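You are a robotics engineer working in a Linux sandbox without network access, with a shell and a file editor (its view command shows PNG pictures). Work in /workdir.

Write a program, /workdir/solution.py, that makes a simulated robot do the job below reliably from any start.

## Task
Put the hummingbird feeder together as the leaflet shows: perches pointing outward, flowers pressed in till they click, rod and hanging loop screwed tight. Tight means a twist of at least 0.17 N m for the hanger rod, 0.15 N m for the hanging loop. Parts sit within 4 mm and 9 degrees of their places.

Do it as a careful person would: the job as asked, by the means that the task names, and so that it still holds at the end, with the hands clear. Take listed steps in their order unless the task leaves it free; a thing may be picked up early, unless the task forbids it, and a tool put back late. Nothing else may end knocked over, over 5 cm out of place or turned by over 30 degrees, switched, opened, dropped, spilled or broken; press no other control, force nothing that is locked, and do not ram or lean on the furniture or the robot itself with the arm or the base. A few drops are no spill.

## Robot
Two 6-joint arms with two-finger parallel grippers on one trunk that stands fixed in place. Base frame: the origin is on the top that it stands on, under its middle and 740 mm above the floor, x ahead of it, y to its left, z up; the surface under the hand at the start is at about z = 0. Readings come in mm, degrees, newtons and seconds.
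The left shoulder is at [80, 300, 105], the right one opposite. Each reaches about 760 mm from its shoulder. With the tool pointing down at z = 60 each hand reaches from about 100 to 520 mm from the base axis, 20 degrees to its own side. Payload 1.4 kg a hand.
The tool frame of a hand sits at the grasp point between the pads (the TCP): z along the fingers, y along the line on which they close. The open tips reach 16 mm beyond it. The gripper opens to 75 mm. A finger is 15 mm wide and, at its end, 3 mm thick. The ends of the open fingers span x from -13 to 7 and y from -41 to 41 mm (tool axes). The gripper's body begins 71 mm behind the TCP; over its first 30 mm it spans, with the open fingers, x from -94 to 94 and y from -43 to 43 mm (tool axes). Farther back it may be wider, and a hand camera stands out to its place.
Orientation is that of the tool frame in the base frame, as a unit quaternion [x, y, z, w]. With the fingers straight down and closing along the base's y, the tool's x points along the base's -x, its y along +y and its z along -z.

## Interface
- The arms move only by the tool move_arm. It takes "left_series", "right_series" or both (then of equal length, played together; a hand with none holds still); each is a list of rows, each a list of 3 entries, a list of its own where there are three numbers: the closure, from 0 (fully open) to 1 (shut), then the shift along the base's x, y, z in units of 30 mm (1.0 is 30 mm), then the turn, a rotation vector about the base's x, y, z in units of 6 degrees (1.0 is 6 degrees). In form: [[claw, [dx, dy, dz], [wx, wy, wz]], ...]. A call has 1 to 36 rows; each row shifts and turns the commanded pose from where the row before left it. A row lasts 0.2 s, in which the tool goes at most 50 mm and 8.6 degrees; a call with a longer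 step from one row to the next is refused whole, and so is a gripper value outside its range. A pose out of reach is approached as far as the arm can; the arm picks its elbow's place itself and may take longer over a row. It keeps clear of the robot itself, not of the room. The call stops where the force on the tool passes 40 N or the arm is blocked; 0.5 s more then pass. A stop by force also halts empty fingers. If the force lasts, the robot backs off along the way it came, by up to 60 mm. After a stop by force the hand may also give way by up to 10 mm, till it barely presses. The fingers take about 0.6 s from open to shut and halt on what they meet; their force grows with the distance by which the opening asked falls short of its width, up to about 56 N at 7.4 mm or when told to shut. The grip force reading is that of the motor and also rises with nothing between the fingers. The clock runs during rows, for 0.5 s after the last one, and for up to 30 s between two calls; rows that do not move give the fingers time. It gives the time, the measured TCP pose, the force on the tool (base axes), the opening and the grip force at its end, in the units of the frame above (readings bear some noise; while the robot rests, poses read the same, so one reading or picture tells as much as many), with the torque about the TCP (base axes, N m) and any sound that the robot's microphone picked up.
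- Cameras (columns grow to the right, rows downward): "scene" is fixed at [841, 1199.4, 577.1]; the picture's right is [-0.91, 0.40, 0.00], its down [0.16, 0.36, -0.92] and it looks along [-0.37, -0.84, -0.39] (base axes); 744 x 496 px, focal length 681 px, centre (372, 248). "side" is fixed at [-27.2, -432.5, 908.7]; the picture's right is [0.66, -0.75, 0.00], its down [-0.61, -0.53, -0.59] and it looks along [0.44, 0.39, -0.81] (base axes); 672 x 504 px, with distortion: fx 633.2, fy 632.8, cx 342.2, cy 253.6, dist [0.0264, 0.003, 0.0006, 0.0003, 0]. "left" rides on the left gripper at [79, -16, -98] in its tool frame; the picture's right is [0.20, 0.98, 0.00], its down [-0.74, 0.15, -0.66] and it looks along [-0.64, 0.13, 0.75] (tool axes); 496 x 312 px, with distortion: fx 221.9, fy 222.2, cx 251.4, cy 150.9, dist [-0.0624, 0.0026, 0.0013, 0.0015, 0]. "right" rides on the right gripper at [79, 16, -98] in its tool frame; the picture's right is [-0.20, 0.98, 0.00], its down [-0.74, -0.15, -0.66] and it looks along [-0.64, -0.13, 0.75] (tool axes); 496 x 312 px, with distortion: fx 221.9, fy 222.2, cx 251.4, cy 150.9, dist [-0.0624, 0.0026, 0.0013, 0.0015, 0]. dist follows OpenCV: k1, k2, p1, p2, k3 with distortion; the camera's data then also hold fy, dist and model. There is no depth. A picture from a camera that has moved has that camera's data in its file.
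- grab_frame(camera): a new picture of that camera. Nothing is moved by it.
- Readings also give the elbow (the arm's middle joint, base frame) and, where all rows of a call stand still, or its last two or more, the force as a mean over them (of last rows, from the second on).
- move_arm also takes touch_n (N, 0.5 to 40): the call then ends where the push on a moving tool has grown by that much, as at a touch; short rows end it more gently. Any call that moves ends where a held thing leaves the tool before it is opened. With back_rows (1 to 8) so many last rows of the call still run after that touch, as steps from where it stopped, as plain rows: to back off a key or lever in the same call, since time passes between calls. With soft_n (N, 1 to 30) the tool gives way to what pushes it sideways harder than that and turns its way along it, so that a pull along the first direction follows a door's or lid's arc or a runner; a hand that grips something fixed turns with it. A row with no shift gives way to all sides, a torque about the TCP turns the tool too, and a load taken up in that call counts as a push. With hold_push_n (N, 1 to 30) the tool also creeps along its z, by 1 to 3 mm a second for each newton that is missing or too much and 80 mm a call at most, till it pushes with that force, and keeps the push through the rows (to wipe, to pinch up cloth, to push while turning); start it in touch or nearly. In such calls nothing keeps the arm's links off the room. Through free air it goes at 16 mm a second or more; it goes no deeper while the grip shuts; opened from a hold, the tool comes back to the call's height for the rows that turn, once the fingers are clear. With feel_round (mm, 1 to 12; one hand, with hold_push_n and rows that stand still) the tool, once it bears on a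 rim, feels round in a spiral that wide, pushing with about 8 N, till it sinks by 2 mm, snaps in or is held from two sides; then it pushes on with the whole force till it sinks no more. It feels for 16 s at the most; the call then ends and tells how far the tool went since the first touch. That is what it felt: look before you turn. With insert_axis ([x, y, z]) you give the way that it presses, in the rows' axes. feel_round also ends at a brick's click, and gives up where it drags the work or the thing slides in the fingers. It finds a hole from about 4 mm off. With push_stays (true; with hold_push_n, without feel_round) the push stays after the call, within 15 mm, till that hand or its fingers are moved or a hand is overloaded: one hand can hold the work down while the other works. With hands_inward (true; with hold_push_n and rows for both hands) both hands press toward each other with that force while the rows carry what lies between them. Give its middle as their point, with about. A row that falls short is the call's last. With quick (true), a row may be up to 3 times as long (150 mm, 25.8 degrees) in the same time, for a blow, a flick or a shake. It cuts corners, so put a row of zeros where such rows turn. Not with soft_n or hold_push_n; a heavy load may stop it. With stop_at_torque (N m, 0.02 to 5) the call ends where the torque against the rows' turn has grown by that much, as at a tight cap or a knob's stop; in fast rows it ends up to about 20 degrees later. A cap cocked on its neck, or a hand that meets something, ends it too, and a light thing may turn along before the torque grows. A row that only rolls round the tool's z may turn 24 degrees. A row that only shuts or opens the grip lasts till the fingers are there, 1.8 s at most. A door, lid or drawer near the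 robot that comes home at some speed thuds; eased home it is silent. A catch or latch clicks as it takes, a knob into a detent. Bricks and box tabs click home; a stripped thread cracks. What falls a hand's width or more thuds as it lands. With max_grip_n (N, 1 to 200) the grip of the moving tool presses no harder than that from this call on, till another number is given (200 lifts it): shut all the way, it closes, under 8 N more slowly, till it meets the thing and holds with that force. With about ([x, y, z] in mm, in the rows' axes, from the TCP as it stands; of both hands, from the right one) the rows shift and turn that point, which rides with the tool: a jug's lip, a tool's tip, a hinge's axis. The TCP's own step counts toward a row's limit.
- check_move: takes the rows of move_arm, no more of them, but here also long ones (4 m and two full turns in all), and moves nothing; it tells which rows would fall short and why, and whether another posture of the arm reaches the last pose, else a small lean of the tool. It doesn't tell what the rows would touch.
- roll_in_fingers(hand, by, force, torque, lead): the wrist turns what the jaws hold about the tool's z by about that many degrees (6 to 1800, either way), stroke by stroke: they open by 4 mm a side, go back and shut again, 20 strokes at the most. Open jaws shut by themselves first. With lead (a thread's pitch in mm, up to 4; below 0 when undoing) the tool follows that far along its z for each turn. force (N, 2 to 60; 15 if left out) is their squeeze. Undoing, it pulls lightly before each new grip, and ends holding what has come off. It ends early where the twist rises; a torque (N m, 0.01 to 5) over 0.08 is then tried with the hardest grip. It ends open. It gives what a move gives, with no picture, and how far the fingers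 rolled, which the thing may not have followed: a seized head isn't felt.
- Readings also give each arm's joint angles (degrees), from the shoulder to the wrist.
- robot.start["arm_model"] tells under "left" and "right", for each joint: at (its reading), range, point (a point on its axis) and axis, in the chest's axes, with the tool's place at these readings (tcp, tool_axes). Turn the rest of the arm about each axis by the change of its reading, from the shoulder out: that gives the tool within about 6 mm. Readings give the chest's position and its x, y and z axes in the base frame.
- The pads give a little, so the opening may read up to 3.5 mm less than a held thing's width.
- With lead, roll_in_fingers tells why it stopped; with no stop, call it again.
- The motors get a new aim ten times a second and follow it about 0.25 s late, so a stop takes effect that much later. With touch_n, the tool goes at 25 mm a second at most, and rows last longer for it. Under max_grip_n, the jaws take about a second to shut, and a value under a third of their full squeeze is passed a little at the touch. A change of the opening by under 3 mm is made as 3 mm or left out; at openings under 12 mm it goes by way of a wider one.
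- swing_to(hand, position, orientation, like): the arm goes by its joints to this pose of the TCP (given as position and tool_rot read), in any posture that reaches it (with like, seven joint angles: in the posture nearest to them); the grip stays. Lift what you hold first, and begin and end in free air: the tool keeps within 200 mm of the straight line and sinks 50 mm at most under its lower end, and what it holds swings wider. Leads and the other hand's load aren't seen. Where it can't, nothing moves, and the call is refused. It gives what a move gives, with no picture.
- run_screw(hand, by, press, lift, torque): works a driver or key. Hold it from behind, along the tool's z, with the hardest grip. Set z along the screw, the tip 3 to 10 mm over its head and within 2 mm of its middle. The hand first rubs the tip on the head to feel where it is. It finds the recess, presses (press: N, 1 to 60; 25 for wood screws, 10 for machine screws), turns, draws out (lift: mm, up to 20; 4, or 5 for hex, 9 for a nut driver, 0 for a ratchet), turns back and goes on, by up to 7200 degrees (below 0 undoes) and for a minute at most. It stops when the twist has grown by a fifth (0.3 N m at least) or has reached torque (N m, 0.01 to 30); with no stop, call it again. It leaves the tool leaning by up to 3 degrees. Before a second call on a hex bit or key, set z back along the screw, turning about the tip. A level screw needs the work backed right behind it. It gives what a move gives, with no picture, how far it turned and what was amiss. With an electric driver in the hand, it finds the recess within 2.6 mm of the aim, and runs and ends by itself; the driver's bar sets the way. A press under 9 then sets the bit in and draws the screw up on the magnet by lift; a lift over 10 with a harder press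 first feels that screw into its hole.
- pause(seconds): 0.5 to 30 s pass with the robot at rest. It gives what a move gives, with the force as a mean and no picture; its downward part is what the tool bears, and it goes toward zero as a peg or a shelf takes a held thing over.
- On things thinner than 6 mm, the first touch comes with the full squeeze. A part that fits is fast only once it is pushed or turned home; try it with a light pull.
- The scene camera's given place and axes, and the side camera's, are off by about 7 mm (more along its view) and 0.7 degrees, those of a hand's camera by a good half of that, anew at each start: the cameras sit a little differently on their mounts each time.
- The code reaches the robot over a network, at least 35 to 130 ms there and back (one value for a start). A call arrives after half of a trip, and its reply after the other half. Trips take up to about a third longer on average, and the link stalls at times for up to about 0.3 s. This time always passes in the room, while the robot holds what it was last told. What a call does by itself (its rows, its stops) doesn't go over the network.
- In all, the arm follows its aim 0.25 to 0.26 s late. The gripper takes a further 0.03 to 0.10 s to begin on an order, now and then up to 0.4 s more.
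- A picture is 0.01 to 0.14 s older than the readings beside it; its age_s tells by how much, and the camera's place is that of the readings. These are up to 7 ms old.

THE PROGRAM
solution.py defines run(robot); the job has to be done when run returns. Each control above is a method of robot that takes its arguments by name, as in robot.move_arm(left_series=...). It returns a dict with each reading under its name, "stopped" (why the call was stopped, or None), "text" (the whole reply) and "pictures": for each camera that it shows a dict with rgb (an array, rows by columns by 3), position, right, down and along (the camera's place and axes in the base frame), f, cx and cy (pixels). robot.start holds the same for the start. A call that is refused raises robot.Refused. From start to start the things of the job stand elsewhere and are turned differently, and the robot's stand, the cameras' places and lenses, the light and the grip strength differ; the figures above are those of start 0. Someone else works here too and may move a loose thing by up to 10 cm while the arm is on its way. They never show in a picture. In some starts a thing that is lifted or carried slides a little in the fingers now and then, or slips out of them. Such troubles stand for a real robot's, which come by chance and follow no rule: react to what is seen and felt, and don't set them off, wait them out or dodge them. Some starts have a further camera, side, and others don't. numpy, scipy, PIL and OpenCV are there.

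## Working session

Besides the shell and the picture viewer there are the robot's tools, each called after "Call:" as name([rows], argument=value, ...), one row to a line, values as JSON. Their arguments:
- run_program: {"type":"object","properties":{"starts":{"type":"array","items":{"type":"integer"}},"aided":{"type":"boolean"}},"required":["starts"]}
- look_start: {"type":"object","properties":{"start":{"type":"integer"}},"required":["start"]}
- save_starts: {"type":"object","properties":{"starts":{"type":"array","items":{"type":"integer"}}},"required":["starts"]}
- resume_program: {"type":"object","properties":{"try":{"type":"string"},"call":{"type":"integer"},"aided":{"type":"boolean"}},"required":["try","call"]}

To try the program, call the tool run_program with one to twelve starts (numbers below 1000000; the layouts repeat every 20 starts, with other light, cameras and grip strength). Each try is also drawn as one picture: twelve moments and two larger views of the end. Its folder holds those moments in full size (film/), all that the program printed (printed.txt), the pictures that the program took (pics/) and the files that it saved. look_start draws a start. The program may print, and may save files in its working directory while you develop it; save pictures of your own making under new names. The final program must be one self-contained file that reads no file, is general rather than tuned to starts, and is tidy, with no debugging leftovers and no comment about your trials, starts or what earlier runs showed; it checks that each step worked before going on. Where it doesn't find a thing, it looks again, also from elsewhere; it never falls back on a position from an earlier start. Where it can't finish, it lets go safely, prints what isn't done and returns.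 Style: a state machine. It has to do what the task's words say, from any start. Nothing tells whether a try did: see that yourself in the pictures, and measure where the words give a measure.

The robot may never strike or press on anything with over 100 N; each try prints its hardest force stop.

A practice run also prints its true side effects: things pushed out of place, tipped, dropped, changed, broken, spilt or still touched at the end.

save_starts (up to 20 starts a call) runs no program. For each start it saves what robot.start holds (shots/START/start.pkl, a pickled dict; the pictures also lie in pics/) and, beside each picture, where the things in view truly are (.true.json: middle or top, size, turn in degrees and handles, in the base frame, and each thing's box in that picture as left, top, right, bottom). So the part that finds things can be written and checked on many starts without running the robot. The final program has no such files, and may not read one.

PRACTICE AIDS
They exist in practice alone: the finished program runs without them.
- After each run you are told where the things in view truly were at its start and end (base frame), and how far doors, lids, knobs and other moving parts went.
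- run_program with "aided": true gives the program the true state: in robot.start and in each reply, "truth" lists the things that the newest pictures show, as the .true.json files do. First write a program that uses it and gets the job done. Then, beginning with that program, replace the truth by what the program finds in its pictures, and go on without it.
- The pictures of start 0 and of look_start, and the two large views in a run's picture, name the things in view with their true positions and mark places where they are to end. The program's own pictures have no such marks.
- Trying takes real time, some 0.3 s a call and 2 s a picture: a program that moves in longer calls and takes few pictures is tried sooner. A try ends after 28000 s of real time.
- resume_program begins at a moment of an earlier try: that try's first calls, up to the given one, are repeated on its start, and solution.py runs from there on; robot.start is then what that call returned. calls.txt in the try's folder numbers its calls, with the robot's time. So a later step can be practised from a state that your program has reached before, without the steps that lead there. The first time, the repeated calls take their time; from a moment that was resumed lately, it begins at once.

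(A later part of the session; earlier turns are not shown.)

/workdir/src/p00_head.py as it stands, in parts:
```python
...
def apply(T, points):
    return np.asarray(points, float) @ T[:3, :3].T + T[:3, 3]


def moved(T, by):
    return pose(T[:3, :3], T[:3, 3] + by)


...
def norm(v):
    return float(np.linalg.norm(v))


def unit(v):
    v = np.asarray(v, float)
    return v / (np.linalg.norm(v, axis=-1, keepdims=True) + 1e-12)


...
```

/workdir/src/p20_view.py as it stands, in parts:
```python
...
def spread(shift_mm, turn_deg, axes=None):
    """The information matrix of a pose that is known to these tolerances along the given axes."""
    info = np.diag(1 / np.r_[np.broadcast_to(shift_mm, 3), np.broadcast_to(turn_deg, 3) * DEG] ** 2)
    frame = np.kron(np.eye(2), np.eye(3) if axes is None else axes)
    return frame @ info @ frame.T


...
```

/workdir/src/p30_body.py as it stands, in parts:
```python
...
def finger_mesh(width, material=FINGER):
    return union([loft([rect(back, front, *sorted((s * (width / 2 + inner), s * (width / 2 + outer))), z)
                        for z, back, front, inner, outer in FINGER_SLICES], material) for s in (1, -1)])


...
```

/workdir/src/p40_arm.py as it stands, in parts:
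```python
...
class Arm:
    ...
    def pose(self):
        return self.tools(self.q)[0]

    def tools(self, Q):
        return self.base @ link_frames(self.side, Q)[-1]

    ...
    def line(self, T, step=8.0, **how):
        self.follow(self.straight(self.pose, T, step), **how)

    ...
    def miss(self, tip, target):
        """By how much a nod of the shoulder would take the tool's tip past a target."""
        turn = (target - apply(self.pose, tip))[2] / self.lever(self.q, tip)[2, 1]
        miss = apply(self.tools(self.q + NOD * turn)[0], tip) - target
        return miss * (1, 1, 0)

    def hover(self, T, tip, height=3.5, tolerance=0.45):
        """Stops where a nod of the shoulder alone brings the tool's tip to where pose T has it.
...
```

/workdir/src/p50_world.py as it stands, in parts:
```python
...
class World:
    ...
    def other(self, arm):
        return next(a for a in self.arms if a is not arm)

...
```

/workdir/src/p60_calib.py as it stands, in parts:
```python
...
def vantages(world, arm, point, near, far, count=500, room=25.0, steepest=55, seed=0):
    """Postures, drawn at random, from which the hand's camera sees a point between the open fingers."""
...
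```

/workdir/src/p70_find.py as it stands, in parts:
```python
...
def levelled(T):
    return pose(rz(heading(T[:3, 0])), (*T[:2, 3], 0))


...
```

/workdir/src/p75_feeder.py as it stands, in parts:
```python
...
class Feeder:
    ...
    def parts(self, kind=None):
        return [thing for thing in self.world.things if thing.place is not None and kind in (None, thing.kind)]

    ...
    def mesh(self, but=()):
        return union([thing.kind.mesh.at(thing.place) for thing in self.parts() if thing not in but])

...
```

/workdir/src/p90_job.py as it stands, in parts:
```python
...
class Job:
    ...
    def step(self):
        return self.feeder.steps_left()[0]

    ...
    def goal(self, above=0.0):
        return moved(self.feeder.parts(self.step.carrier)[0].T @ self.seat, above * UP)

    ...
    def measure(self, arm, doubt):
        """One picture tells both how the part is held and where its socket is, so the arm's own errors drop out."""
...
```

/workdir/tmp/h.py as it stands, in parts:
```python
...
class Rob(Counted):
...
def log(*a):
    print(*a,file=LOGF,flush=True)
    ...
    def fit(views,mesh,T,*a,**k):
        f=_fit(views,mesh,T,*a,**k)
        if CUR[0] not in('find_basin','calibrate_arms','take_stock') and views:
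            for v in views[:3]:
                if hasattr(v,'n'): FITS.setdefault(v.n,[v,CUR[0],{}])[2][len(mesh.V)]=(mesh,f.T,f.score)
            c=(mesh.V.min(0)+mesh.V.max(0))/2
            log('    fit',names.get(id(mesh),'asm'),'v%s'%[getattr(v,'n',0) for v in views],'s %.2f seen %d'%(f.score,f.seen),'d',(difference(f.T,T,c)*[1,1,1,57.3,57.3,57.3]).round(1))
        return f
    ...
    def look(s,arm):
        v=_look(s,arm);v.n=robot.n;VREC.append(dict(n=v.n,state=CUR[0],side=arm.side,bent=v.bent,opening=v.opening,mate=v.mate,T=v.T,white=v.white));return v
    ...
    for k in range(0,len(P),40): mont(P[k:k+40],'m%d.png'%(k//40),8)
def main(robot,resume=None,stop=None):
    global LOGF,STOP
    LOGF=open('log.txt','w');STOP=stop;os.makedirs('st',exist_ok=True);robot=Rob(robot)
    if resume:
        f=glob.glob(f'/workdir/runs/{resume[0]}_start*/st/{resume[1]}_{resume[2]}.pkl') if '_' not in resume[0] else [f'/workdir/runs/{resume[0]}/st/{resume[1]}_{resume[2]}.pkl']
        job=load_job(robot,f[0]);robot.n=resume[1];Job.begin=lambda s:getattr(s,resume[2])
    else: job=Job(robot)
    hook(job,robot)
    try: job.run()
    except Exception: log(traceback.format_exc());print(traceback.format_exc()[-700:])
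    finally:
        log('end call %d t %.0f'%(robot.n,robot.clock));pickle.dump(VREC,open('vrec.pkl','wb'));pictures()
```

View /workdir/runs/036_start6/m4.png

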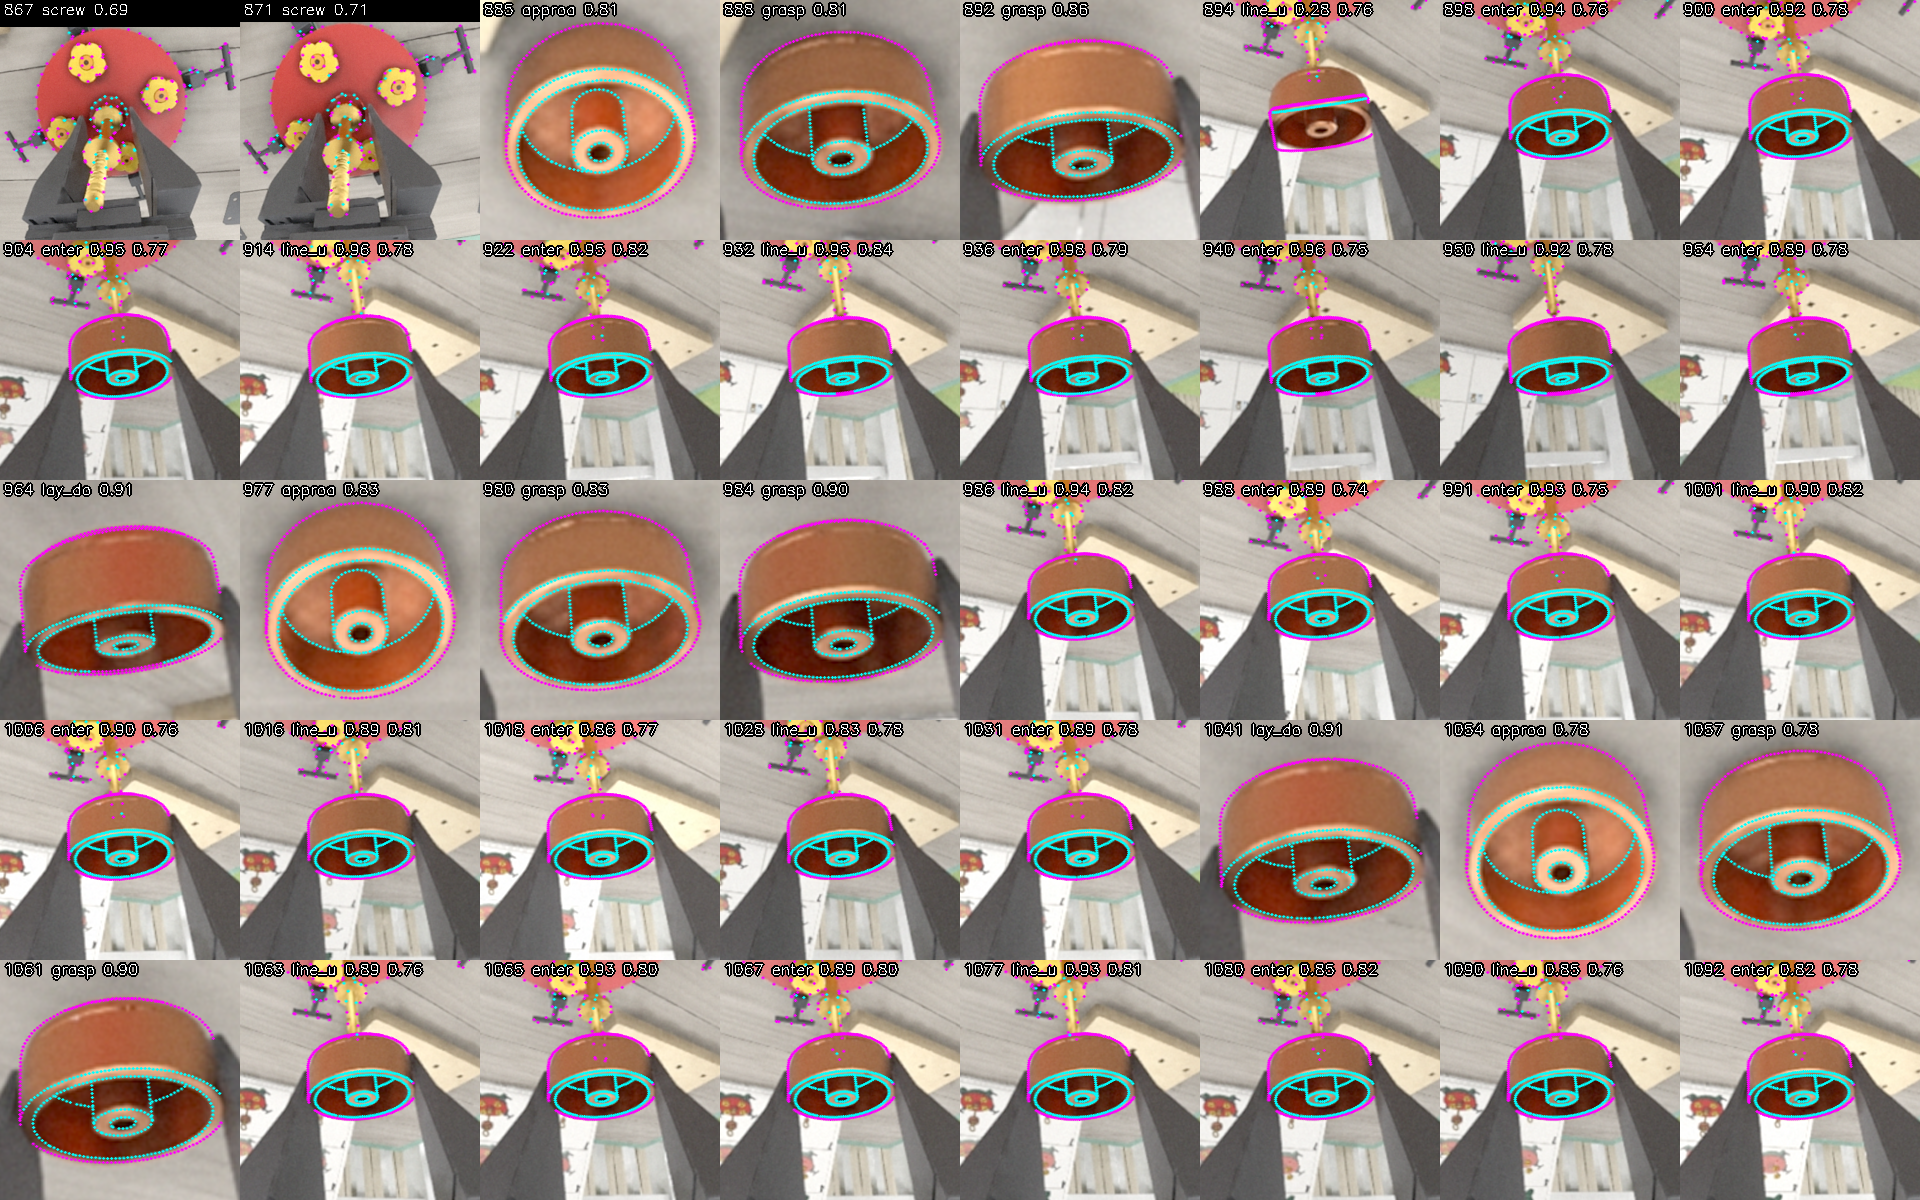

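```bash
cd /workdir && grep -E "^(enter|push_home|check_part)|plan |nod to|stir|TROUBLE|press [0-9]+ .* h |line err.* h " runs/036_start6/log.txt | cut -c1-150 | head -150
```

```text
  plan basin [ 300. -100.   34.] [0. 0. 1.] right lay w 14 cost 3.2 tilts 7 7 to [240. -30.   0.]
   nod to -1.5 at 1.2 F [-0.5 -1.5 -8.4] 
  plan perch [285. 261.   5.] [-0.61 -0.02  0.79] left mount w 13.3 cost 1.9 tilts 15 22 to [ 261. -114.   10.]
enter call 106 t 288
   nod to 18.7 at 20.1 F [-0.7  1.3  0.4]  h 11.2
push_home call 119 t 311
   line err [ 0.2 -0.8  1.2] F [-0.2 -0.1  2. ]  h 1.2
   press 3 F [-0.8  1.   2.3]  h 1.8
check_part call 124 t 321
  plan perch [160. 143.   6.] [-0.6  -0.03  0.8 ] left mount w 13.3 cost 2.0 tilts 22 14 to [ 261. -114.    8.]
   nod to 20.4 at 20.4 F [-0.4  1.1  0.1] 
enter call 139 t 351
   nod to 17.8 at 19.3 F [-1.1  2.   0.2]  h 11.4
push_home call 148 t 367
   line err [-0.6 -0.4  3.2] F [ 0.3 -0.8  5.6]  h 3.2
   press 3 F [ 0.  -0.1  2.7]  h 4.1
   stir (4, 8) F [ 0.6 -3.1  5.2]  h 3.4
   stir (7, 8) F [ 1.6 -3.   6.1]  h 3.5
  TROUBLE the perch did not go home
enter call 159 t 392
   nod to 18.6 at 20.1 F [-1.   1.7  0.2]  h 11.4
push_home call 167 t 406
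   line err [-0.4 -0.3  1.7] F [-0.9  0.7  3.9]  h 1.7
   press 3 F [-1.1  1.2  2.1]  h 2.5
check_part call 172 t 415
  plan perch [290. 373.   7.] [-0.62  0.01  0.79] left mount w 13.3 cost 2.0 tilts 30 7 to [154. -55.   9.]
enter call 185 t 442
   nod to 19.1 at 19.7 F [-1.4  1.5 -0.4]  h 10.5
push_home call 192 t 453
   line err [-0.2 -0.3  1.5] F [0.3 0.2 3.7]  h 1.5
   press 3 F [-1.2  0.9  1.3]  h 2.2
check_part call 197 t 463
  plan perch [488. 156.   5.] [-0.62 -0.02  0.78] left lay w 13.3 cost 5.5 tilts 21 22 to [402. -62.   3.]
   nod to 18.4 at 18.4 F [-2.9  1.2  0.2] 
   nod to -0.0 at 2.3 F [-0.7  0.6  0.7] 
  plan perch [414. -81.   7.] [-0.61  0.01  0.79] right mount w 13.3 cost 2.3 tilts 22 16 to [212.  53.  14.]
enter call 235 t 552
   nod to 19.8 at 22.2 F [-0.2 -0.6  0.7]  h 12.3
push_home call 242 t 563
   line err [-0.  -0.   2.8] F [ 0.2 -0.2  5.4]  h 2.8
   press 3 F [0.6 1.4 4.4]  h 3.6
   stir (4, 8) F [-1.1 -3.3  6.5]  h 2.8
   stir (7, 8) F [-1.  -4.1  6.5]  h 2.8
check_part call 249 t 584
  plan cover [ 297. -328.    9.] [0.   0.01 1.  ] right mount w 33.5 cost 0.9 tilts 7 7 to [238. -31.  34.]
enter call 262 t 607
   nod to 44.6 at 51.8 F [-1.8 -2.2  4. ]  h 17.7
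   stir (4, 6) F [-1.7 -3.6  2.8]  h 17.8
   stir (7, 6) F [-0.9 -2.9  2.6]  h 17.8
  TROUBLE the cover did not go in
enter call 282 t 649
   nod to 44.8 at 52.1 F [-1.3 -2.8  3.9]  h 17.7
   stir (4, 6) F [-1.5 -3.1  2.6]  h 17.8
   stir (7, 6) F [-1.3 -3.2  2. ]  h 17.8
  TROUBLE the cover did not go in
enter call 300 t 685
   nod to 44.8 at 51.7 F [-1.  -2.1  4.6]  h 17.3
   stir (4, 6) F [-1.8 -3.1  2.1]  h 17.3
   stir (7, 6) F [-0.8 -3.   2. ]  h 17.4
  TROUBLE the cover did not go in
enter call 319 t 724
   nod to 44.8 at 51.6 F [-1.5 -2.9  4.6]  h 17.3
   stir (4, 6) F [-1.1 -2.9  1.8]  h 17.4
   stir (7, 6) F [-0.8 -3.1  2.2]  h 17.3
  TROUBLE the cover did not go in
   nod to 0.0 at 0.9 F [-1.8  0.1  1.7] 
  plan cover [ 296. -326.   10.] [0. 0. 1.] right mount w 33.5 cost 0.9 tilts 7 8 to [237. -32.  34.]
   nod to 14.2 at 15.2 F [-1.2 -0.2  0.5] 
enter call 362 t 816
   nod to 44.2 at 44.4 F [-0.9 -1.5 -0.8]  h 10.7
push_home call 377 t 846
   line err [-0.2  0.4  2.7] F [-0.3 -0.2  2.4]  h 2.7
   press 3 F [-1.3 -1.8  0.3]  h 3.2
   stir (4, 8) F [-1.8 -3.3  5.5]  h 1.0
check_part call 383 t 862
  plan flower [311.  86.  10.] [ 0.01 -0.01  1.  ] left mount w 30 cost 1.6 tilts 8 7 to [224.  17.  28.]
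enter call 397 t 891
   nod to 33.1 at 33.6 F [-1.2  1.5  0.2]  h 5.5
push_home call 406 t 909
   line err [ 0.2 -0.5  1. ] F [ 0.3 -0.1  2. ]  h 1.0
   press 3 F [-0.4  0.8  1.4]  h 1.4
   press 8 F [-0.4 -0.1  4.8]  h 1.5
   press 14 F [-0.9  0.9 12.2]  h 0.5
check_part call 413 t 922
  plan flower [401.  48.  10.] [-0.01 -0.03  1.  ] left mount w 30 cost 1.8 tilts 9 7 to [189. -45.  28.]
   nod to 14.3 at 15.5 F [-0.8  0.6  0.9] 
   nod to 0.0 at 0.9 F [-0.7  1.1  1.8] 
  plan flower [144.  51.   9.] [ 0.01 -0.02  1.  ] right mount w 30 cost 1.6 tilts 7 7 to [189. -45.  28.]
   nod to 15.1 at 16.5 F [-0.2 -1.   0.9] 
enter call 452 t 1008
   nod to 34.2 at 34.5 F [-0.4 -1.4  0.2]  h 5.3
push_home call 457 t 1017
   line err [-0.  0.  2.] F [-0.   0.1  3.3]  h 2.0
   press 3 F [0.2 0.3 2.4]  h 2.4
   press 8 F [-0.7 -0.7  6.2]  h 2.0
check_part call 463 t 1028
  plan flower [498. 302.  10.] [ 0.04 -0.05  1.  ] left mount w 30 cost 1.9 tilts 17 15 to [286. -18.  29.]
  TROUBLE the left arm was stopped: stopped in row 8 (left hand): the held thing left the tool; the commanded pose is now the measured one
  plan flower [485.   3.  10.] [0.03 0.03 1.  ] left mount w 30 cost 2.7 tilts 13 14 to [286. -18.  29.]
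  plan flower [485.   4.  10.] [-0.07  0.17  0.98] right mount w 30 cost 2.3 tilts 17 7 to [252. -80.  29.]
  plan flower [486.   4.  11.] [ 0.06 -0.05  1.  ] left mount w 30 cost 2.5 tilts 18 14 to [286. -18.  29.]
  plan flower [484.   2.  12.] [-0.03  0.09  1.  ] right mount w 30 cost 3.0 tilts 19 14 to [252. -80.  29.]
  plan flower [485.   4.  13.] [ 0.06 -0.06  1.  ] left mount w 30 cost 2.5 tilts 14 14 to [286. -18.  29.]
   nod to 0.0 at -1.1 F [-1.6 -0.4 -0.2] 
  plan flower [359. 376.   9.] [0.02 0.01 1.  ] left mount w 30 cost 1.7 tilts 8 7 to [286. -18.  29.]
   nod to 0.0 at 0.7 F [-0.3  0.4  1.8] 
  plan flower [144.  58.  10.] [0.02 0.02 1.  ] right mount w 30 cost 1.6 tilts 8 7 to [252. -80.  29.]
enter call 564 t 1266
   nod to 34.3 at 33.4 F [-0.7 -1.3 -0.2]  h 3.9
push_home call 576 t 1289
   line err [-0.3  0.3  1.5] F [0.5 0.2 3.4]  h 1.5
   press 3 F [1.3 1.2 4.4]  h 1.9
   press 8 F [ 0.5 -0.   6.3]  h 0.6
check_part call 582 t 1300
  plan flower [559. 341.  10.] [-0. -0. -1.] left lay w 8 cost 40.6 tilts 37 46 to [367. 381.  19.]
   nod to 14.9 at 16.7 F [-1.9 -0.8  0.7] 
   nod to 0.0 at 1.8 F [-0.6 -0.6  0.9] 
  plan flower [375. 375.  13.] [-0.77  0.64  0.01] left lay w 30 cost 8.7 tilts 23 45 to [ 372. -200.    3.]
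   nod to -0.0 at 0.8 F [-0.6  0.7  0.9] 
  plan flower [ 373. -205.   10.] [0.64 0.06 0.77] right mount w 30 cost 2.1 tilts 18 22 to [285. -18.  29.]
   nod to 12.4 at 12.7 F [-1.3 -0.6  0.4] 
   nod to 0.0 at 2.1 F [-0.6  0.2  2.6] 
  plan flower [ 328. -282.   10.] [0.01 0.02 1.  ] right mount w 30 cost 1.6 tilts 6 7 to [285. -18.  29.]
enter call 666 t 1497
   nod to 33.4 at 32.5 F [-1.4 -1.6 -0.6]  h 4.0
push_home call 672 t 1508
   line err [0.2 0.1 1.5] F [0.  0.6 3.3]  h 1.5
   press 3 F [ 0.3 -0.1  2.8]  h 2.1
   press 8 F [-0.7 -0.5  5.5]  h 2.1
   press 14 F [-0.1 -0.3 12.6]  h 1.5
check_part call 679 t 1520
  plan rod [ 468. -311.   67.] [0.   0.01 1.  ] right mount w 5.5 cost 1.7 tilts 22 22 to [237. -31.  61.]
  TROUBLE the right arm was stopped: stopped in row 2 (right hand): the held thing left the tool; the commanded pose is now the measured one
  plan rod [ 470. -310.   64.] [-0.01  0.    1.  ] right mount w 5.5 cost 1.7 tilts 22 22 to [237. -31.  61.]
enter call 706 t 1563
   nod to 60.9 at 61.0 F [-1.2 -1.6 -0.6]  h 0.7
push_home call 711 t 1572
   line err [-0.4  0.2  0.8] F [-0.1 -0.1  0.9]  h 0.8
   press 3 F [ 0.6 -1.3  1. ]  h 1.1
check_part call 716 t 1581
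  plan moat [ 501. -251.   10.] [ 0.01 -0.02  1.  ] right mount w 49.4 cost 1.6 tilts 22 22 to [238. -30. 130.]
enter call 894 t 1986
   nod to 152.9 at 161.4 F [-2.1 -4.   4.8]  h 33.0
   stir (4, 6) F [-1.8 -2.6  1.1]  h 33.2
   stir (7, 6) F [-1.5 -2.9  0.8]  h 33.0
  TROUBLE the moat did not go in
enter call 914 t 2027
   nod to 153.0 at 161.3 F [-2.2 -3.2  3.5]  h 32.9
   stir (4, 6) F [-1.6 -2.3  0.1]  h 33.0
   stir (7, 6) F [-1.3 -2.8 -0. ]  h 32.8
```

```bash
cd /workdir && grep -E "truth|^check_part|^tighten" runs/036_start6/log.txt | cut -c1-150 | uniq | head -70; sed -n '/^check_part call 124/,+6p;/^check_part call 413/,+6p;/^check_part call 463/,+6p' runs/036_start6/log.txt
```

```text
  truth [237.0, -31.0, 34.0] -164.0 0 mine [237.1 -31.   35.1]
check_part call 124 t 321
  truth [334.0, -3.0, 24.0] 16.0 3 mine [333.4  -3.3  23.7]
check_part call 172 t 415
  truth [266.0, -127.0, 24.0] -74.0 3 mine [ 265.2 -127.3   24. ]
check_part call 197 t 463
  truth [141.0, -59.0, 24.0] -164.0 3 mine [138.9 -58.3  25.6]
  truth [416.0, -81.0, 6.0] -60.0 37 mine [415.5 -79.    7.7]
check_part call 249 t 584
  truth [209.0, 65.0, 24.0] 106.0 3 mine [209.7  65.7  25.1]
  truth [297.0, -327.0, 10.0] 140.0 0 mine [ 296.  -326.3   10.4]
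check_part call 383 t 862
  truth [238.0, -31.0, 44.0] -164.0 0 mine [237.7 -31.3  44.5]
check_part call 413 t 922
  truth [224.0, 17.0, 40.0] -56.0 0 mine [222.8  17.5  38.8]
  truth [145.0, 51.0, 11.0] -85.0 0 mine [144.5  51.2  11.4]
check_part call 463 t 1028
  truth [189.0, -46.0, 40.0] -82.0 0 mine [189.6 -45.9  39.8]
  truth [359.0, 375.0, 11.0] 103.0 0 mine [358.2 375.7   9.4]
  truth [144.0, 57.0, 11.0] 12.0 0 mine [143.4  57.2  11.2]
check_part call 582 t 1300
  truth [251.0, -80.0, 40.0] 16.0 0 mine [251.2 -79.9  39.7]
  truth [375.0, 376.0, 15.0] -122.0 90 mine [375.8 376.9  17.6]
  truth [373.0, -207.0, 10.0] -140.0 41 mine [ 372.  -200.5   11.6]
  truth [329.0, -283.0, 11.0] 24.0 0 mine [ 328.3 -283.4   12.7]
check_part call 679 t 1520
  truth [285.0, -18.0, 40.0] 31.0 0 mine [284.8 -17.5  39.6]
check_part call 716 t 1581
  truth [237.0, -31.0, 113.0] -40.0 0 mine [236.9 -31.4 114.3]
  truth [237.0, -31.0, 113.0] -115.0 0 mine [238.3 -31.3 114.2]
  truth [237.0, -31.0, 113.0] 170.0 0 mine [238.1 -31.2 113.3]
  truth [238.0, -31.0, 113.0] 97.0 0 mine [237.8 -31.1 113.6]
  truth [238.0, -31.0, 112.0] 22.0 0 mine [238.2 -31.2 113.1]
  truth [238.0, -31.0, 112.0] -53.0 0 mine [238.  -31.1 113.1]
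  truth [238.0, -31.0, 112.0] -128.0 0 mine [238.4 -30.9 112.8]
  truth [238.0, -31.0, 112.0] 159.0 0 mine [238.3 -30.1 113. ]
  truth [238.0, -31.0, 112.0] 84.0 0 mine [238.4 -30.9 112.6]
  truth [238.0, -31.0, 111.0] 10.0 0 mine [238.3 -30.8 112.2]
  truth [238.0, -31.0, 111.0] -63.0 0 mine [238.  -30.8 112.2]
  truth [238.0, -31.0, 111.0] -138.0 0 mine [238.3 -30.6 112. ]
  truth [238.0, -31.0, 111.0] 148.0 0 mine [238.  -30.7 111.7]
  truth [238.0, -31.0, 111.0] 74.0 0 mine [237.9 -31.1 111.3]
  truth [238.0, -31.0, 110.0] 0.0 0 mine [238.  -30.9 112. ]
  truth [238.0, -31.0, 110.0] -75.0 0 mine [237.8 -31.  111. ]
  truth [238.0, -31.0, 110.0] -149.0 0 mine [238.  -30.9 111.1]
  truth [238.0, -31.0, 110.0] 137.0 0 mine [238.3 -30.6 110.7]
  truth [238.0, -31.0, 110.0] 62.0 0 mine [238.3 -30.7 110.6]
  truth [238.0, -31.0, 109.0] -12.0 0 mine [237.9 -30.1 109.9]
  truth [238.0, -31.0, 109.0] -85.0 0 mine [238.1 -31.  110. ]
  truth [238.0, -31.0, 109.0] -159.0 0 mine [238.4 -30.6 109.5]
  truth [238.0, -31.0, 109.0] 126.0 0 mine [238.1 -30.4 109.2]
  truth [238.0, -31.0, 109.0] 52.0 0 mine [238.  -30.  109.6]
  truth [238.0, -31.0, 108.0] -22.0 0 mine [238.  -30.3 109. ]
  truth [238.0, -30.0, 108.0] -97.0 0 mine [238.  -30.5 108.9]
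  truth [238.0, -30.0, 108.0] -171.0 0 mine [237.5 -30.5 108.7]
  truth [238.0, -30.0, 108.0] 116.0 0 mine [238.2 -30.4 108.4]
  truth [238.0, -30.0, 108.0] 42.0 0 mine [238.4 -30.3 108.1]
  truth [238.0, -30.0, 107.0] -34.0 0 mine [238.4 -30.5 108.3]
  truth [238.0, -30.0, 107.0] -37.0 0 mine [238.1 -30.1 108.5]
tighten call 871 t 1944
  truth [238.0, -30.0, 107.0] -47.0 0 mine [238.1 -30.1 108.5]
  truth [359.0, -223.0, 10.0] 97.0 0 mine [ 357.8 -225.5   11.1]
  truth [358.0, -223.0, 10.0] 130.0 0 mine [ 356.  -223.8   11.5]
  truth [359.0, -223.0, 10.0] 135.0 0 mine [ 356.  -223.4   11.5]
check_part call 124 t 321
    fit asm v[125] s 0.88 seen 658 d [ 0.2 -0.8 -0.3  0.2  0.3  0.1]
    fit perch v[125] s 0.86 seen 236 d [ 1.3  0.6 -0.8  0.2  1.9 -0.2]
  truth [334.0, -3.0, 24.0] 16.0 3 mine [333.4  -3.3  23.7]
choose_part call 125 t 321
  plan perch [160. 143.   6.] [-0.6  -0.03  0.8 ] left mount w 13.3 cost 2.0 tilts 22 14 to [ 261. -114.    8.]
approach call 125 t 321
check_part call 413 t 922
    fit asm v[414] s 0.89 seen 1745 d [-0.3  0.2 -0.1  0.2  0.1 -0.1]
    fit flower v[414] s 0.87 seen 208 d [-0.4 -0.   1.7  0.4 -1.2  0.2]
  truth [224.0, 17.0, 40.0] -56.0 0 mine [222.8  17.5  38.8]
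choose_part call 414 t 922
  plan flower [401.  48.  10.] [-0.01 -0.03  1.  ] left mount w 30 cost 1.8 tilts 9 7 to [189. -45.  28.]
approach call 414 t 922
check_part call 463 t 1028
    fit asm v[464] s 0.86 seen 1813 d [ 0.5 -1.1  0.1 -0.1 -0.  -0.2]
    fit flower v[464] s 0.87 seen 210 d [ 0.2 -1.3  2.   0.9 -0.9  0.5]
  truth [189.0, -46.0, 40.0] -82.0 0 mine [189.6 -45.9  39.8]
choose_part call 464 t 1028
  plan flower [498. 302.  10.] [ 0.04 -0.05  1.  ] left mount w 30 cost 1.9 tilts 17 15 to [286. -18.  29.]
approach call 464 t 1028
```

```bash
cd /workdir && cat solution.py; ls runs/036_start6/st | sort -n | tr '\n' ' ' | tail -c 900; python3 - <<'E'
import json,glob
t=json.load(open('shots/6/pics/000_scene.true.json')) if glob.glob('shots/6/pics/*.true.json') else None
print(glob.glob('shots/6/*'),glob.glob('shots/6/pics/*'))
print(json.dumps(t)[:2500])
E
```

```text
import sys;sys.path.insert(0,'/workdir/tmp')
import h
def run(robot): h.main(robot)
pkl 842_screw.pkl 847_screw.pkl 852_screw.pkl 857_screw.pkl 862_screw.pkl 867_screw.pkl 871_tighten.pkl 881_approach.pkl 881_choose_part.pkl 885_grasp.pkl 892_line_up.pkl 894_enter.pkl 907_recover.pkl 912_line_up.pkl 914_enter.pkl 925_recover.pkl 930_line_up.pkl 932_enter.pkl 943_recover.pkl 948_line_up.pkl 950_enter.pkl 957_recover.pkl 962_lay_down.pkl 962_line_up.pkl 968_search.pkl 974_approach.pkl 974_choose_part.pkl 977_grasp.pkl 984_line_up.pkl 986_enter.pkl 994_recover.pkl 999_line_up.pkl 1001_enter.pkl 1009_recover.pkl 1014_line_up.pkl 1016_enter.pkl 1021_recover.pkl 1026_line_up.pkl 1028_enter.pkl 1034_recover.pkl 1039_lay_down.pkl 1039_line_up.pkl 1045_search.pkl 1051_approach.pkl 1051_choose_part.pkl 1054_grasp.pkl 1061_line_up.pkl 1063_enter.pkl 1070_recover.pkl 1075_line_up.pkl 1077_enter.pkl 1083_recover.pkl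 1088_line_up.pkl 1090_enter.pkl 1095_lay_down.pkl 1101_recover.pkl ['shots/6/start.pkl', 'shots/6/pics'] ['shots/6/pics/000_scene.png', 'shots/6/pics/000_left.json', 'shots/6/pics/000_left.png', 'shots/6/pics/000_side.true.json', 'shots/6/pics/000_scene.json', 'shots/6/pics/000_scene.true.json', 'shots/6/pics/000_right.true.json', 'shots/6/pics/000_right.png', 'shots/6/pics/000_left.true.json', 'shots/6/pics/000_side.json', 'shots/6/pics/000_right.json', 'shots/6/pics/000_side.png']
{"time_s": 0.0, "things": [{"name": "feeder basin", "centre": [300.0, -100.0, 34.0], "size": [190.0, 190.0, 68.0], "yaw": -179.0, "tilt": 0, "foot_top_z": [0.0, 68.0], "box": [333, 284, 396, 321]}, {"name": "feeder cover", "centre": [298.0, -327.0, 10.0], "size": [149.0, 149.0, 20.0], "yaw": 166.0, "tilt": 0, "foot_top_z": [0.0, 20.0], "box": [374, 329, 442, 361]}, {"name": "bird perch", "centre": [161.0, 143.0, 6.0], "size": [42.0, 42.0, 31.0], "yaw": -176.0, "tilt": 37, "foot_top_z": [-19.0, 31.0], "box": [263, 277, 282, 292]}, {"name": "bird perch", "centre": [290.0, 375.0, 6.0], "size": [42.0, 42.0, 31.0], "yaw": 138.0, "tilt": 37, "foot_top_z": [-19.0, 31.0], "box": [278, 248, 295, 259]}, {"name": "bird perch", "centre": [488.0, 157.0, 6.0], "size": [42.0, 42.0, 31.0], "yaw": 40.0, "tilt": 37, "foot_top_z": [-19.0, 31.0], "box": [375, 259, 389, 269]}, {"name": "bird perch", "centre": [286.0, 261.0, 6.0], "size": [42.0, 42.0, 31.0], "yaw": 100.0, "tilt": 37, "foot_top_z": [-19.0, 31.0], "box": [291, 259, 306, 270]}, {"name": "ant moat", "centre": [502.0, -250.0, 10.0], "size": [50.0, 50.0, 20.0], "yaw": 60.0, "tilt": 0, "foot_top_z": [0.0, 20.0], "box": [454, 304, 475, 319]}, {"name": "feeding flower", "centre": [485.0, 4.0, 11.0], "size": [31.0, 31.0, 21.0], "yaw": 46.0, "tilt": 0, "foot_top_z":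 [0.0, 21.0], "box": [399, 275, 411, 285]}, {"name": "feeding flower", "centre": [401.0, 48.0, 11.0], "size": [31.0, 31.0, 21.0], "yaw": -66.0, "tilt": 0, "foot_top_z": [0.0, 21.0], "box": [364, 275, 375, 285]}, {"name": "feeding flower", "centre": [497.0, 304.0, 11.0], "size": [31.0, 31.0, 21.0], "yaw": -63.0, "tilt": 0, "foot_top_z": [0.0, 21.0], "box": [354, 246, 364, 254]}, {"name": "feeding flower", "centre": [310.0, 87.0, 11.0], "size": [31.0, 31.0, 21.0], "yaw": -53.0, "tilt": 0, "foot_top_z": [0.0, 21.0]}, {"name": "hanger rod", "centre": [470.0, -310.0, 66.0], "size": [24.0, 24.0, 107.0], "yaw": -90.0, "tilt": 0, "foot_top_z": [12.0, 119.0], "box": [463, 279, 473, 325]}, {"name": "hanging loop", "centre": [546.0, -397.0, 8.0], "size": [34.0, 20.0, 51.0], "yaw": -120.0, "tilt": 101, "foot_top_z": [-10.0, 25.0], "box": [507, 325, 530, 336]}, {"name": "leaflet", "centre": [658.0, 2.0, 133.0], "size": [420.0, 193.0, 265.0], "yaw": -89.0, "tilt": 0, "foot_top_z": [0.0, 265.0], "box": [391, 182, 534, 305]}]}
```

```bash
cd /workdir && python3 - <<'E'
s=open('tmp/h.py').read()
s=s.replace("def main(robot,resume=None,stop=None):","def main(robot,resume=None,stop=None,script=None):")
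s=s.replace("    try: job.run()\n","    try: script(job,robot) if script else job.run()\n")
open('tmp/h.py','w').write(s)
E
cat > tmp/x_moat.py <<'E'
from h import *
import h
def truth(robot,name): return [t['centre'] for t in robot.truth if name in t['name']]
def script(job,robot):
    arm=job.move.arm;step=job.step;h.CUR[0]='enter';W=job.world
    ray=unit(apply(arm.pose,arm.hold[:3,3])-(arm.pose@arm.mount)[:3,3]);u=unit(ray*(1,1,0));w=np.cross(UP,u)
    log('ray',ray,'u',u)
    obs=W.other(arm);pt=apply(job.feeder.T,(0,0,160))
    arm.hover(job.goal(step.touch)@inv(arm.hold),arm.hold[:3,3],5)
    Q=vantages(W,obs,pt,170,230,20000,15,steepest=85)
    s=unit((obs.tools(Q)@obs.mount)[:,:3,3]-pt);k=np.argmax(np.abs(s@w));log('obs',len(Q),s[k])
    W.go(obs,Q[k])
    def observe():
        v=W.look(obs);fm=finger_mesh(arm.width).at(arm.pose)
        Tm=arm.pose@arm.hold
        a=fit([v],job.feeder.mesh(),job.feeder.T,spread(4,.5),MOAT.mesh.at(Tm)+fm,prior=levelled(job.feeder.T),most=400)
        rod=job.feeder.parts(ROD)[0]
        r=fit([v],ROD.mesh,a.T@rod.place,spread(1,.3),MOAT.mesh.at(Tm)+fm+job.feeder.mesh([rod]).at(a.T),4)
        m=fit([v],MOAT.mesh,Tm,spread(2,3),job.feeder.mesh().at(a.T)+fm)
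        d=m.T[:3,3]-apply(a.T,(0,0,159.9));d2=m.T[:3,3]-apply(r.T,(0,0,106.2))
        log('   OBS u,w,z',np.round([d@u,d@w,d[2]],1),'rodfit',np.round([d2@u,d2@w,d2[2]],1),'tilt',m.T[:3,2].round(3),'s %.2f %.2f %.2f'%(a.score,r.score,m.score))
    def own():
        job.measure(arm,1.5);d=(arm.pose@arm.hold)[:3,3]-apply(job.feeder.T,(0,0,159.9));log('   OWN u,w,z',np.round([d@u,d@w,d[2]],1),truth(robot,'moat'),truth(robot,'rod'))
    for du,dw in [(0,0),(1.2,0),(-1.2,0),(2.4,0),(-2.4,0),(3.6,0),(-3.6,0)]:
        log('TRY',du,dw,'call',robot.n)
        for _ in range(2):
            arm.hover(moved(job.goal(step.touch),du*u+dw*w)@inv(arm.hold),arm.hold[:3,3],5)
            own()
            if norm(arm.miss(arm.hold[:3,3],job.goal(step.touch)[:3,3]+du*u+dw*w))<.7: break
        observe()
        arm.nod(arm.hold[:3,3],job.goal(step.touch-5)[2,3]);own();observe()
        arm.line(moved(arm.pose,12*UP),4)
E
cat > solution.py <<'E'
import sys;sys.path.insert(0,'/workdir/tmp')
import h,x_moat
def run(robot): h.main(robot,resume=('036',894,'enter'),script=x_moat.script)
E
grep -n "" runs/036_start6/calls.txt | sed -n '890,897p' | cut -c1-150
```

```text
890:890 1978.0 s move_arm
891:891 1980.7 s move_arm
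892:892 1980.9 s grab_frame
893:893 1986.4 s move_arm
894:894 1986.5 s grab_frame
895:895 1989.1 s move_arm
896:896 1991.3 s move_arm
897:897 1993.6 s move_arm
```

Call:
resume_program(try="036", call=894, aided=true)

```text
refused: try: one of 034_start18, 034_start14, 034_start19, 034_start16, 034_start10, 034_start12, 034_start13, 034_start15, 034_start11, 034_start17, 035_start6, 036_start6
```

Call:
resume_program(try="036_start6", call=894, aided=true)

```text
start 6: the program ran to its end; ended at 2124 s after 91 calls; force stops 0; side effects: hb moat is still touched; picture: runs/037_start6/film.png
truly, at the start (base frame, mm): feeder basin middle [300.0, -100.0, 34.0], turned -179.0 degrees; feeder cover middle [298.0, -327.0, 10.0], turned 166.0 degrees; bird perch middle [161.0, 143.0, 6.0], turned -176.0 degrees; bird perch middle [290.0, 375.0, 6.0], turned 138.0 degrees; bird perch middle [488.0, 157.0, 6.0], turned 40.0 degrees; bird perch middle [286.0, 261.0, 6.0], turned 100.0 degrees; ant moat middle [502.0, -250.0, 10.0], turned 60.0 degrees; feeding flower middle [485.0, 4.0, 11.0], turned 46.0 degrees; feeding flower middle [401.0, 48.0, 11.0], turned -66.0 degrees; feeding flower middle [497.0, 304.0, 11.0], turned -63.0 degrees; feeding flower middle [310.0, 87.0, 11.0], turned -53.0 degrees; hanger rod middle [470.0, -310.0, 66.0], turned -90.0 degrees; hanging loop middle [546.0, -397.0, 8.0], turned -120.0 degrees; leaflet middle [658.0, 2.0, 133.0], turned -89.0 degrees
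truly, at the end (base frame, mm): feeder basin middle [238.0, -30.0, 34.0], turned -164.0 degrees; feeder cover middle [237.0, -30.0, 44.0], turned -163.0 degrees; bird perch middle [266.0, -126.0, 24.0], turned -74.0 degrees; bird perch middle [141.0, -57.0, 24.0], turned -164.0 degrees; bird perch middle [210.0, 66.0, 24.0], turned 106.0 degrees; bird perch middle [334.0, -3.0, 24.0], turned 16.0 degrees; ant moat middle [238.0, -31.0, 182.0], turned 50.0 degrees; feeding flower middle [252.0, -78.0, 40.0], turned 17.0 degrees; feeding flower middle [189.0, -44.0, 40.0], turned -82.0 degrees; feeding flower middle [285.0, -15.0, 40.0], turned 32.0 degrees; feeding flower middle [223.0, 18.0, 40.0], turned -55.0 degrees; hanger rod middle [238.0, -30.0, 107.0], turned -47.0 degrees; hanging loop middle [546.0, -397.0, 8.0], turned -120.0 degrees; leaflet middle [658.0, 2.0, 133.0], turned -89.0 degrees
```

```bash
cd /workdir && grep -E "ray|obs|TRY|OBS|OWN|nod|Error|Trace|STOP" runs/037_start6/log.txt | cut -c1-170
```

```text
ray [ 0.62  0.54 -0.57] u [ 0.75  0.66 -0.  ]
obs 35 [-0.5   0.69  0.52]
TRY 0 0 call 897
   OWN u,w,z [-0.1 -0.5  2.6] [[240.0, -29.0, 172.0]] [[238.0, -30.0, 107.0]]
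   OWN u,w,z [-0.4 -0.6  4.4] [[239.0, -30.0, 174.0]] [[238.0, -30.0, 107.0]]
   OBS u,w,z [ 1.4 -2.4  0.8] rodfit [ 1.5 -2.1  1.4] tilt [-0.   -0.02  1.  ] s 0.71 0.75 0.97
   nod to 155.0 at 161.5 F [-1.9 -3.3  3.3]  h 33.1
   OWN u,w,z [ 0.5 -0.5  1.4] [[240.0, -29.0, 171.0]] [[238.0, -30.0, 107.0]]
   OBS u,w,z [ 2.  -2.  -1.4] rodfit [ 2.  -1.7 -0.9] tilt [0.01 0.   1.  ] s 0.70 0.73 0.97
TRY 1.2 0 call 910
   OWN u,w,z [-0.4  0.1  6.1] [[239.0, -29.0, 175.0]] [[238.0, -30.0, 107.0]]
   OBS u,w,z [ 1.8 -2.1  2.3] rodfit [ 2.  -1.6  2.9] tilt [-0.   -0.01  1.  ] s 0.71 0.76 0.95
   nod to 154.7 at 161.6 F [-2.1 -3.5  3.3]  h 33.4
   OWN u,w,z [0.4 0.3 1.9] [[240.0, -28.0, 171.0]] [[238.0, -30.0, 107.0]]
   OBS u,w,z [ 2.8 -1.6 -1.7] rodfit [ 3.  -1.  -0.9] tilt [-0.01  0.    1.  ] s 0.70 0.76 0.93
TRY -1.2 0 call 925
   OWN u,w,z [-1.7 -0.6  6. ] [[238.0, -31.0, 175.0]] [[238.0, -30.0, 107.0]]
   OWN u,w,z [-2.5  0.2  4.1] [[237.0, -31.0, 173.0]] [[238.0, -30.0, 107.0]]
   OBS u,w,z [-1.2 -2.7  0.3] rodfit [-1.1 -2.1  1.3] tilt [-0.    0.01  1.  ] s 0.71 0.76 0.95
   nod to 154.7 at 153.8 F [-0.3 -1.4 -0.4]  h 25.5
   OWN u,w,z [-0.2  0.6 -7.1] [[238.0, -29.0, 163.0]] [[238.0, -30.0, 107.0]]
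   OBS u,w,z [  0.6  -1.1 -10.2] rodfit [ 0.7 -0.8 -9.7] tilt [ 0.03 -0.02  1.  ] s 0.72 0.67 0.92
TRY 2.4 0 call 939
   OWN u,w,z [ 0.3 -0.2  5.7] [[240.0, -29.0, 175.0]] [[238.0, -30.0, 107.0]]
   OWN u,w,z [ 1.5 -0.   5.5] [[240.0, -28.0, 174.0]] [[238.0, -30.0, 107.0]]
   OBS u,w,z [ 2.7 -2.3  2. ] rodfit [ 3.1 -1.8  2.8] tilt [-0.01  0.02  1.  ] s 0.70 0.77 0.96
   nod to 154.5 at 160.9 F [-2.1 -2.9  2.8]  h 32.9
   OWN u,w,z [2.  0.2 1.8] [[241.0, -28.0, 171.0]] [[238.0, -30.0, 107.0]]
   OBS u,w,z [ 3.6 -2.3 -1.8] rodfit [ 4.  -2.  -1.3] tilt [0.01 0.02 1.  ] s 0.69 0.73 0.92
TRY -2.4 0 call 949
   OWN u,w,z [-2.1 -1.8  4.4] [[238.0, -32.0, 174.0]] [[238.0, -30.0, 107.0]]
   OWN u,w,z [-3.4 -0.5  5.3] [[236.0, -33.0, 175.0]] [[238.0, -30.0, 107.0]]
   OBS u,w,z [-2.6 -2.8  2.1] rodfit [-2.5 -2.3  3.1] tilt [ 0.   -0.01  1.  ] s 0.73 0.77 0.92
   nod to 155.5 at 161.0 F [-2.2 -3.   1.8]  h 32.0
   OWN u,w,z [-2.9 -0.   1.1] [[237.0, -32.0, 171.0]] [[238.0, -30.0, 107.0]]
   OBS u,w,z [-1.7 -2.5 -2.2] rodfit [-1.5 -2.1 -1.4] tilt [ 0.01 -0.    1.  ] s 0.71 0.78 0.91
TRY 3.6 0 call 963
   OWN u,w,z [ 3.7 -1.   4.5] [[242.0, -29.0, 175.0]] [[238.0, -30.0, 107.0]]
   OWN u,w,z [1.6 0.1 5.8] [[240.0, -29.0, 176.0]] [[238.0, -30.0, 107.0]]
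   OBS u,w,z [ 2.5 -2.4  3.5] rodfit [ 2.7 -1.9  4.2] tilt [-0.03  0.02  1.  ] s 0.74 0.75 0.96
   nod to 155.4 at 161.2 F [-1.8 -2.9  2.5]  h 32.3
   OWN u,w,z [1.9 0.5 1.4] [[241.0, -28.0, 171.0]] [[238.0, -30.0, 107.0]]
   OBS u,w,z [ 3.  -2.3 -1.7] rodfit [ 3.5 -2.  -1.1] tilt [-0.    0.02  1.  ] s 0.71 0.78 0.96
TRY -3.6 0 call 972
   OWN u,w,z [-4.8 -1.   4.9] [[237.0, -33.0, 174.0]] [[238.0, -30.0, 107.0]]
   OWN u,w,z [-4.1 -0.6  4.6] [[237.0, -33.0, 175.0]] [[238.0, -30.0, 107.0]]
   OBS u,w,z [-2.7 -2.6  2.1] rodfit [-2.6 -2.4  2.7] tilt [-0.   -0.01  1.  ] s 0.71 0.74 0.91
   nod to 155.6 at 161.2 F [-2.3 -3.4  2.3]  h 32.1
   OWN u,w,z [-2.8 -0.4  1. ] [[237.0, -32.0, 171.0]] [[238.0, -30.0, 107.0]]
   OBS u,w,z [-2.2 -2.4 -1.4] rodfit [-2.  -2.  -0.7] tilt [0.01 0.03 1.  ] s 0.69 0.72 0.93
```

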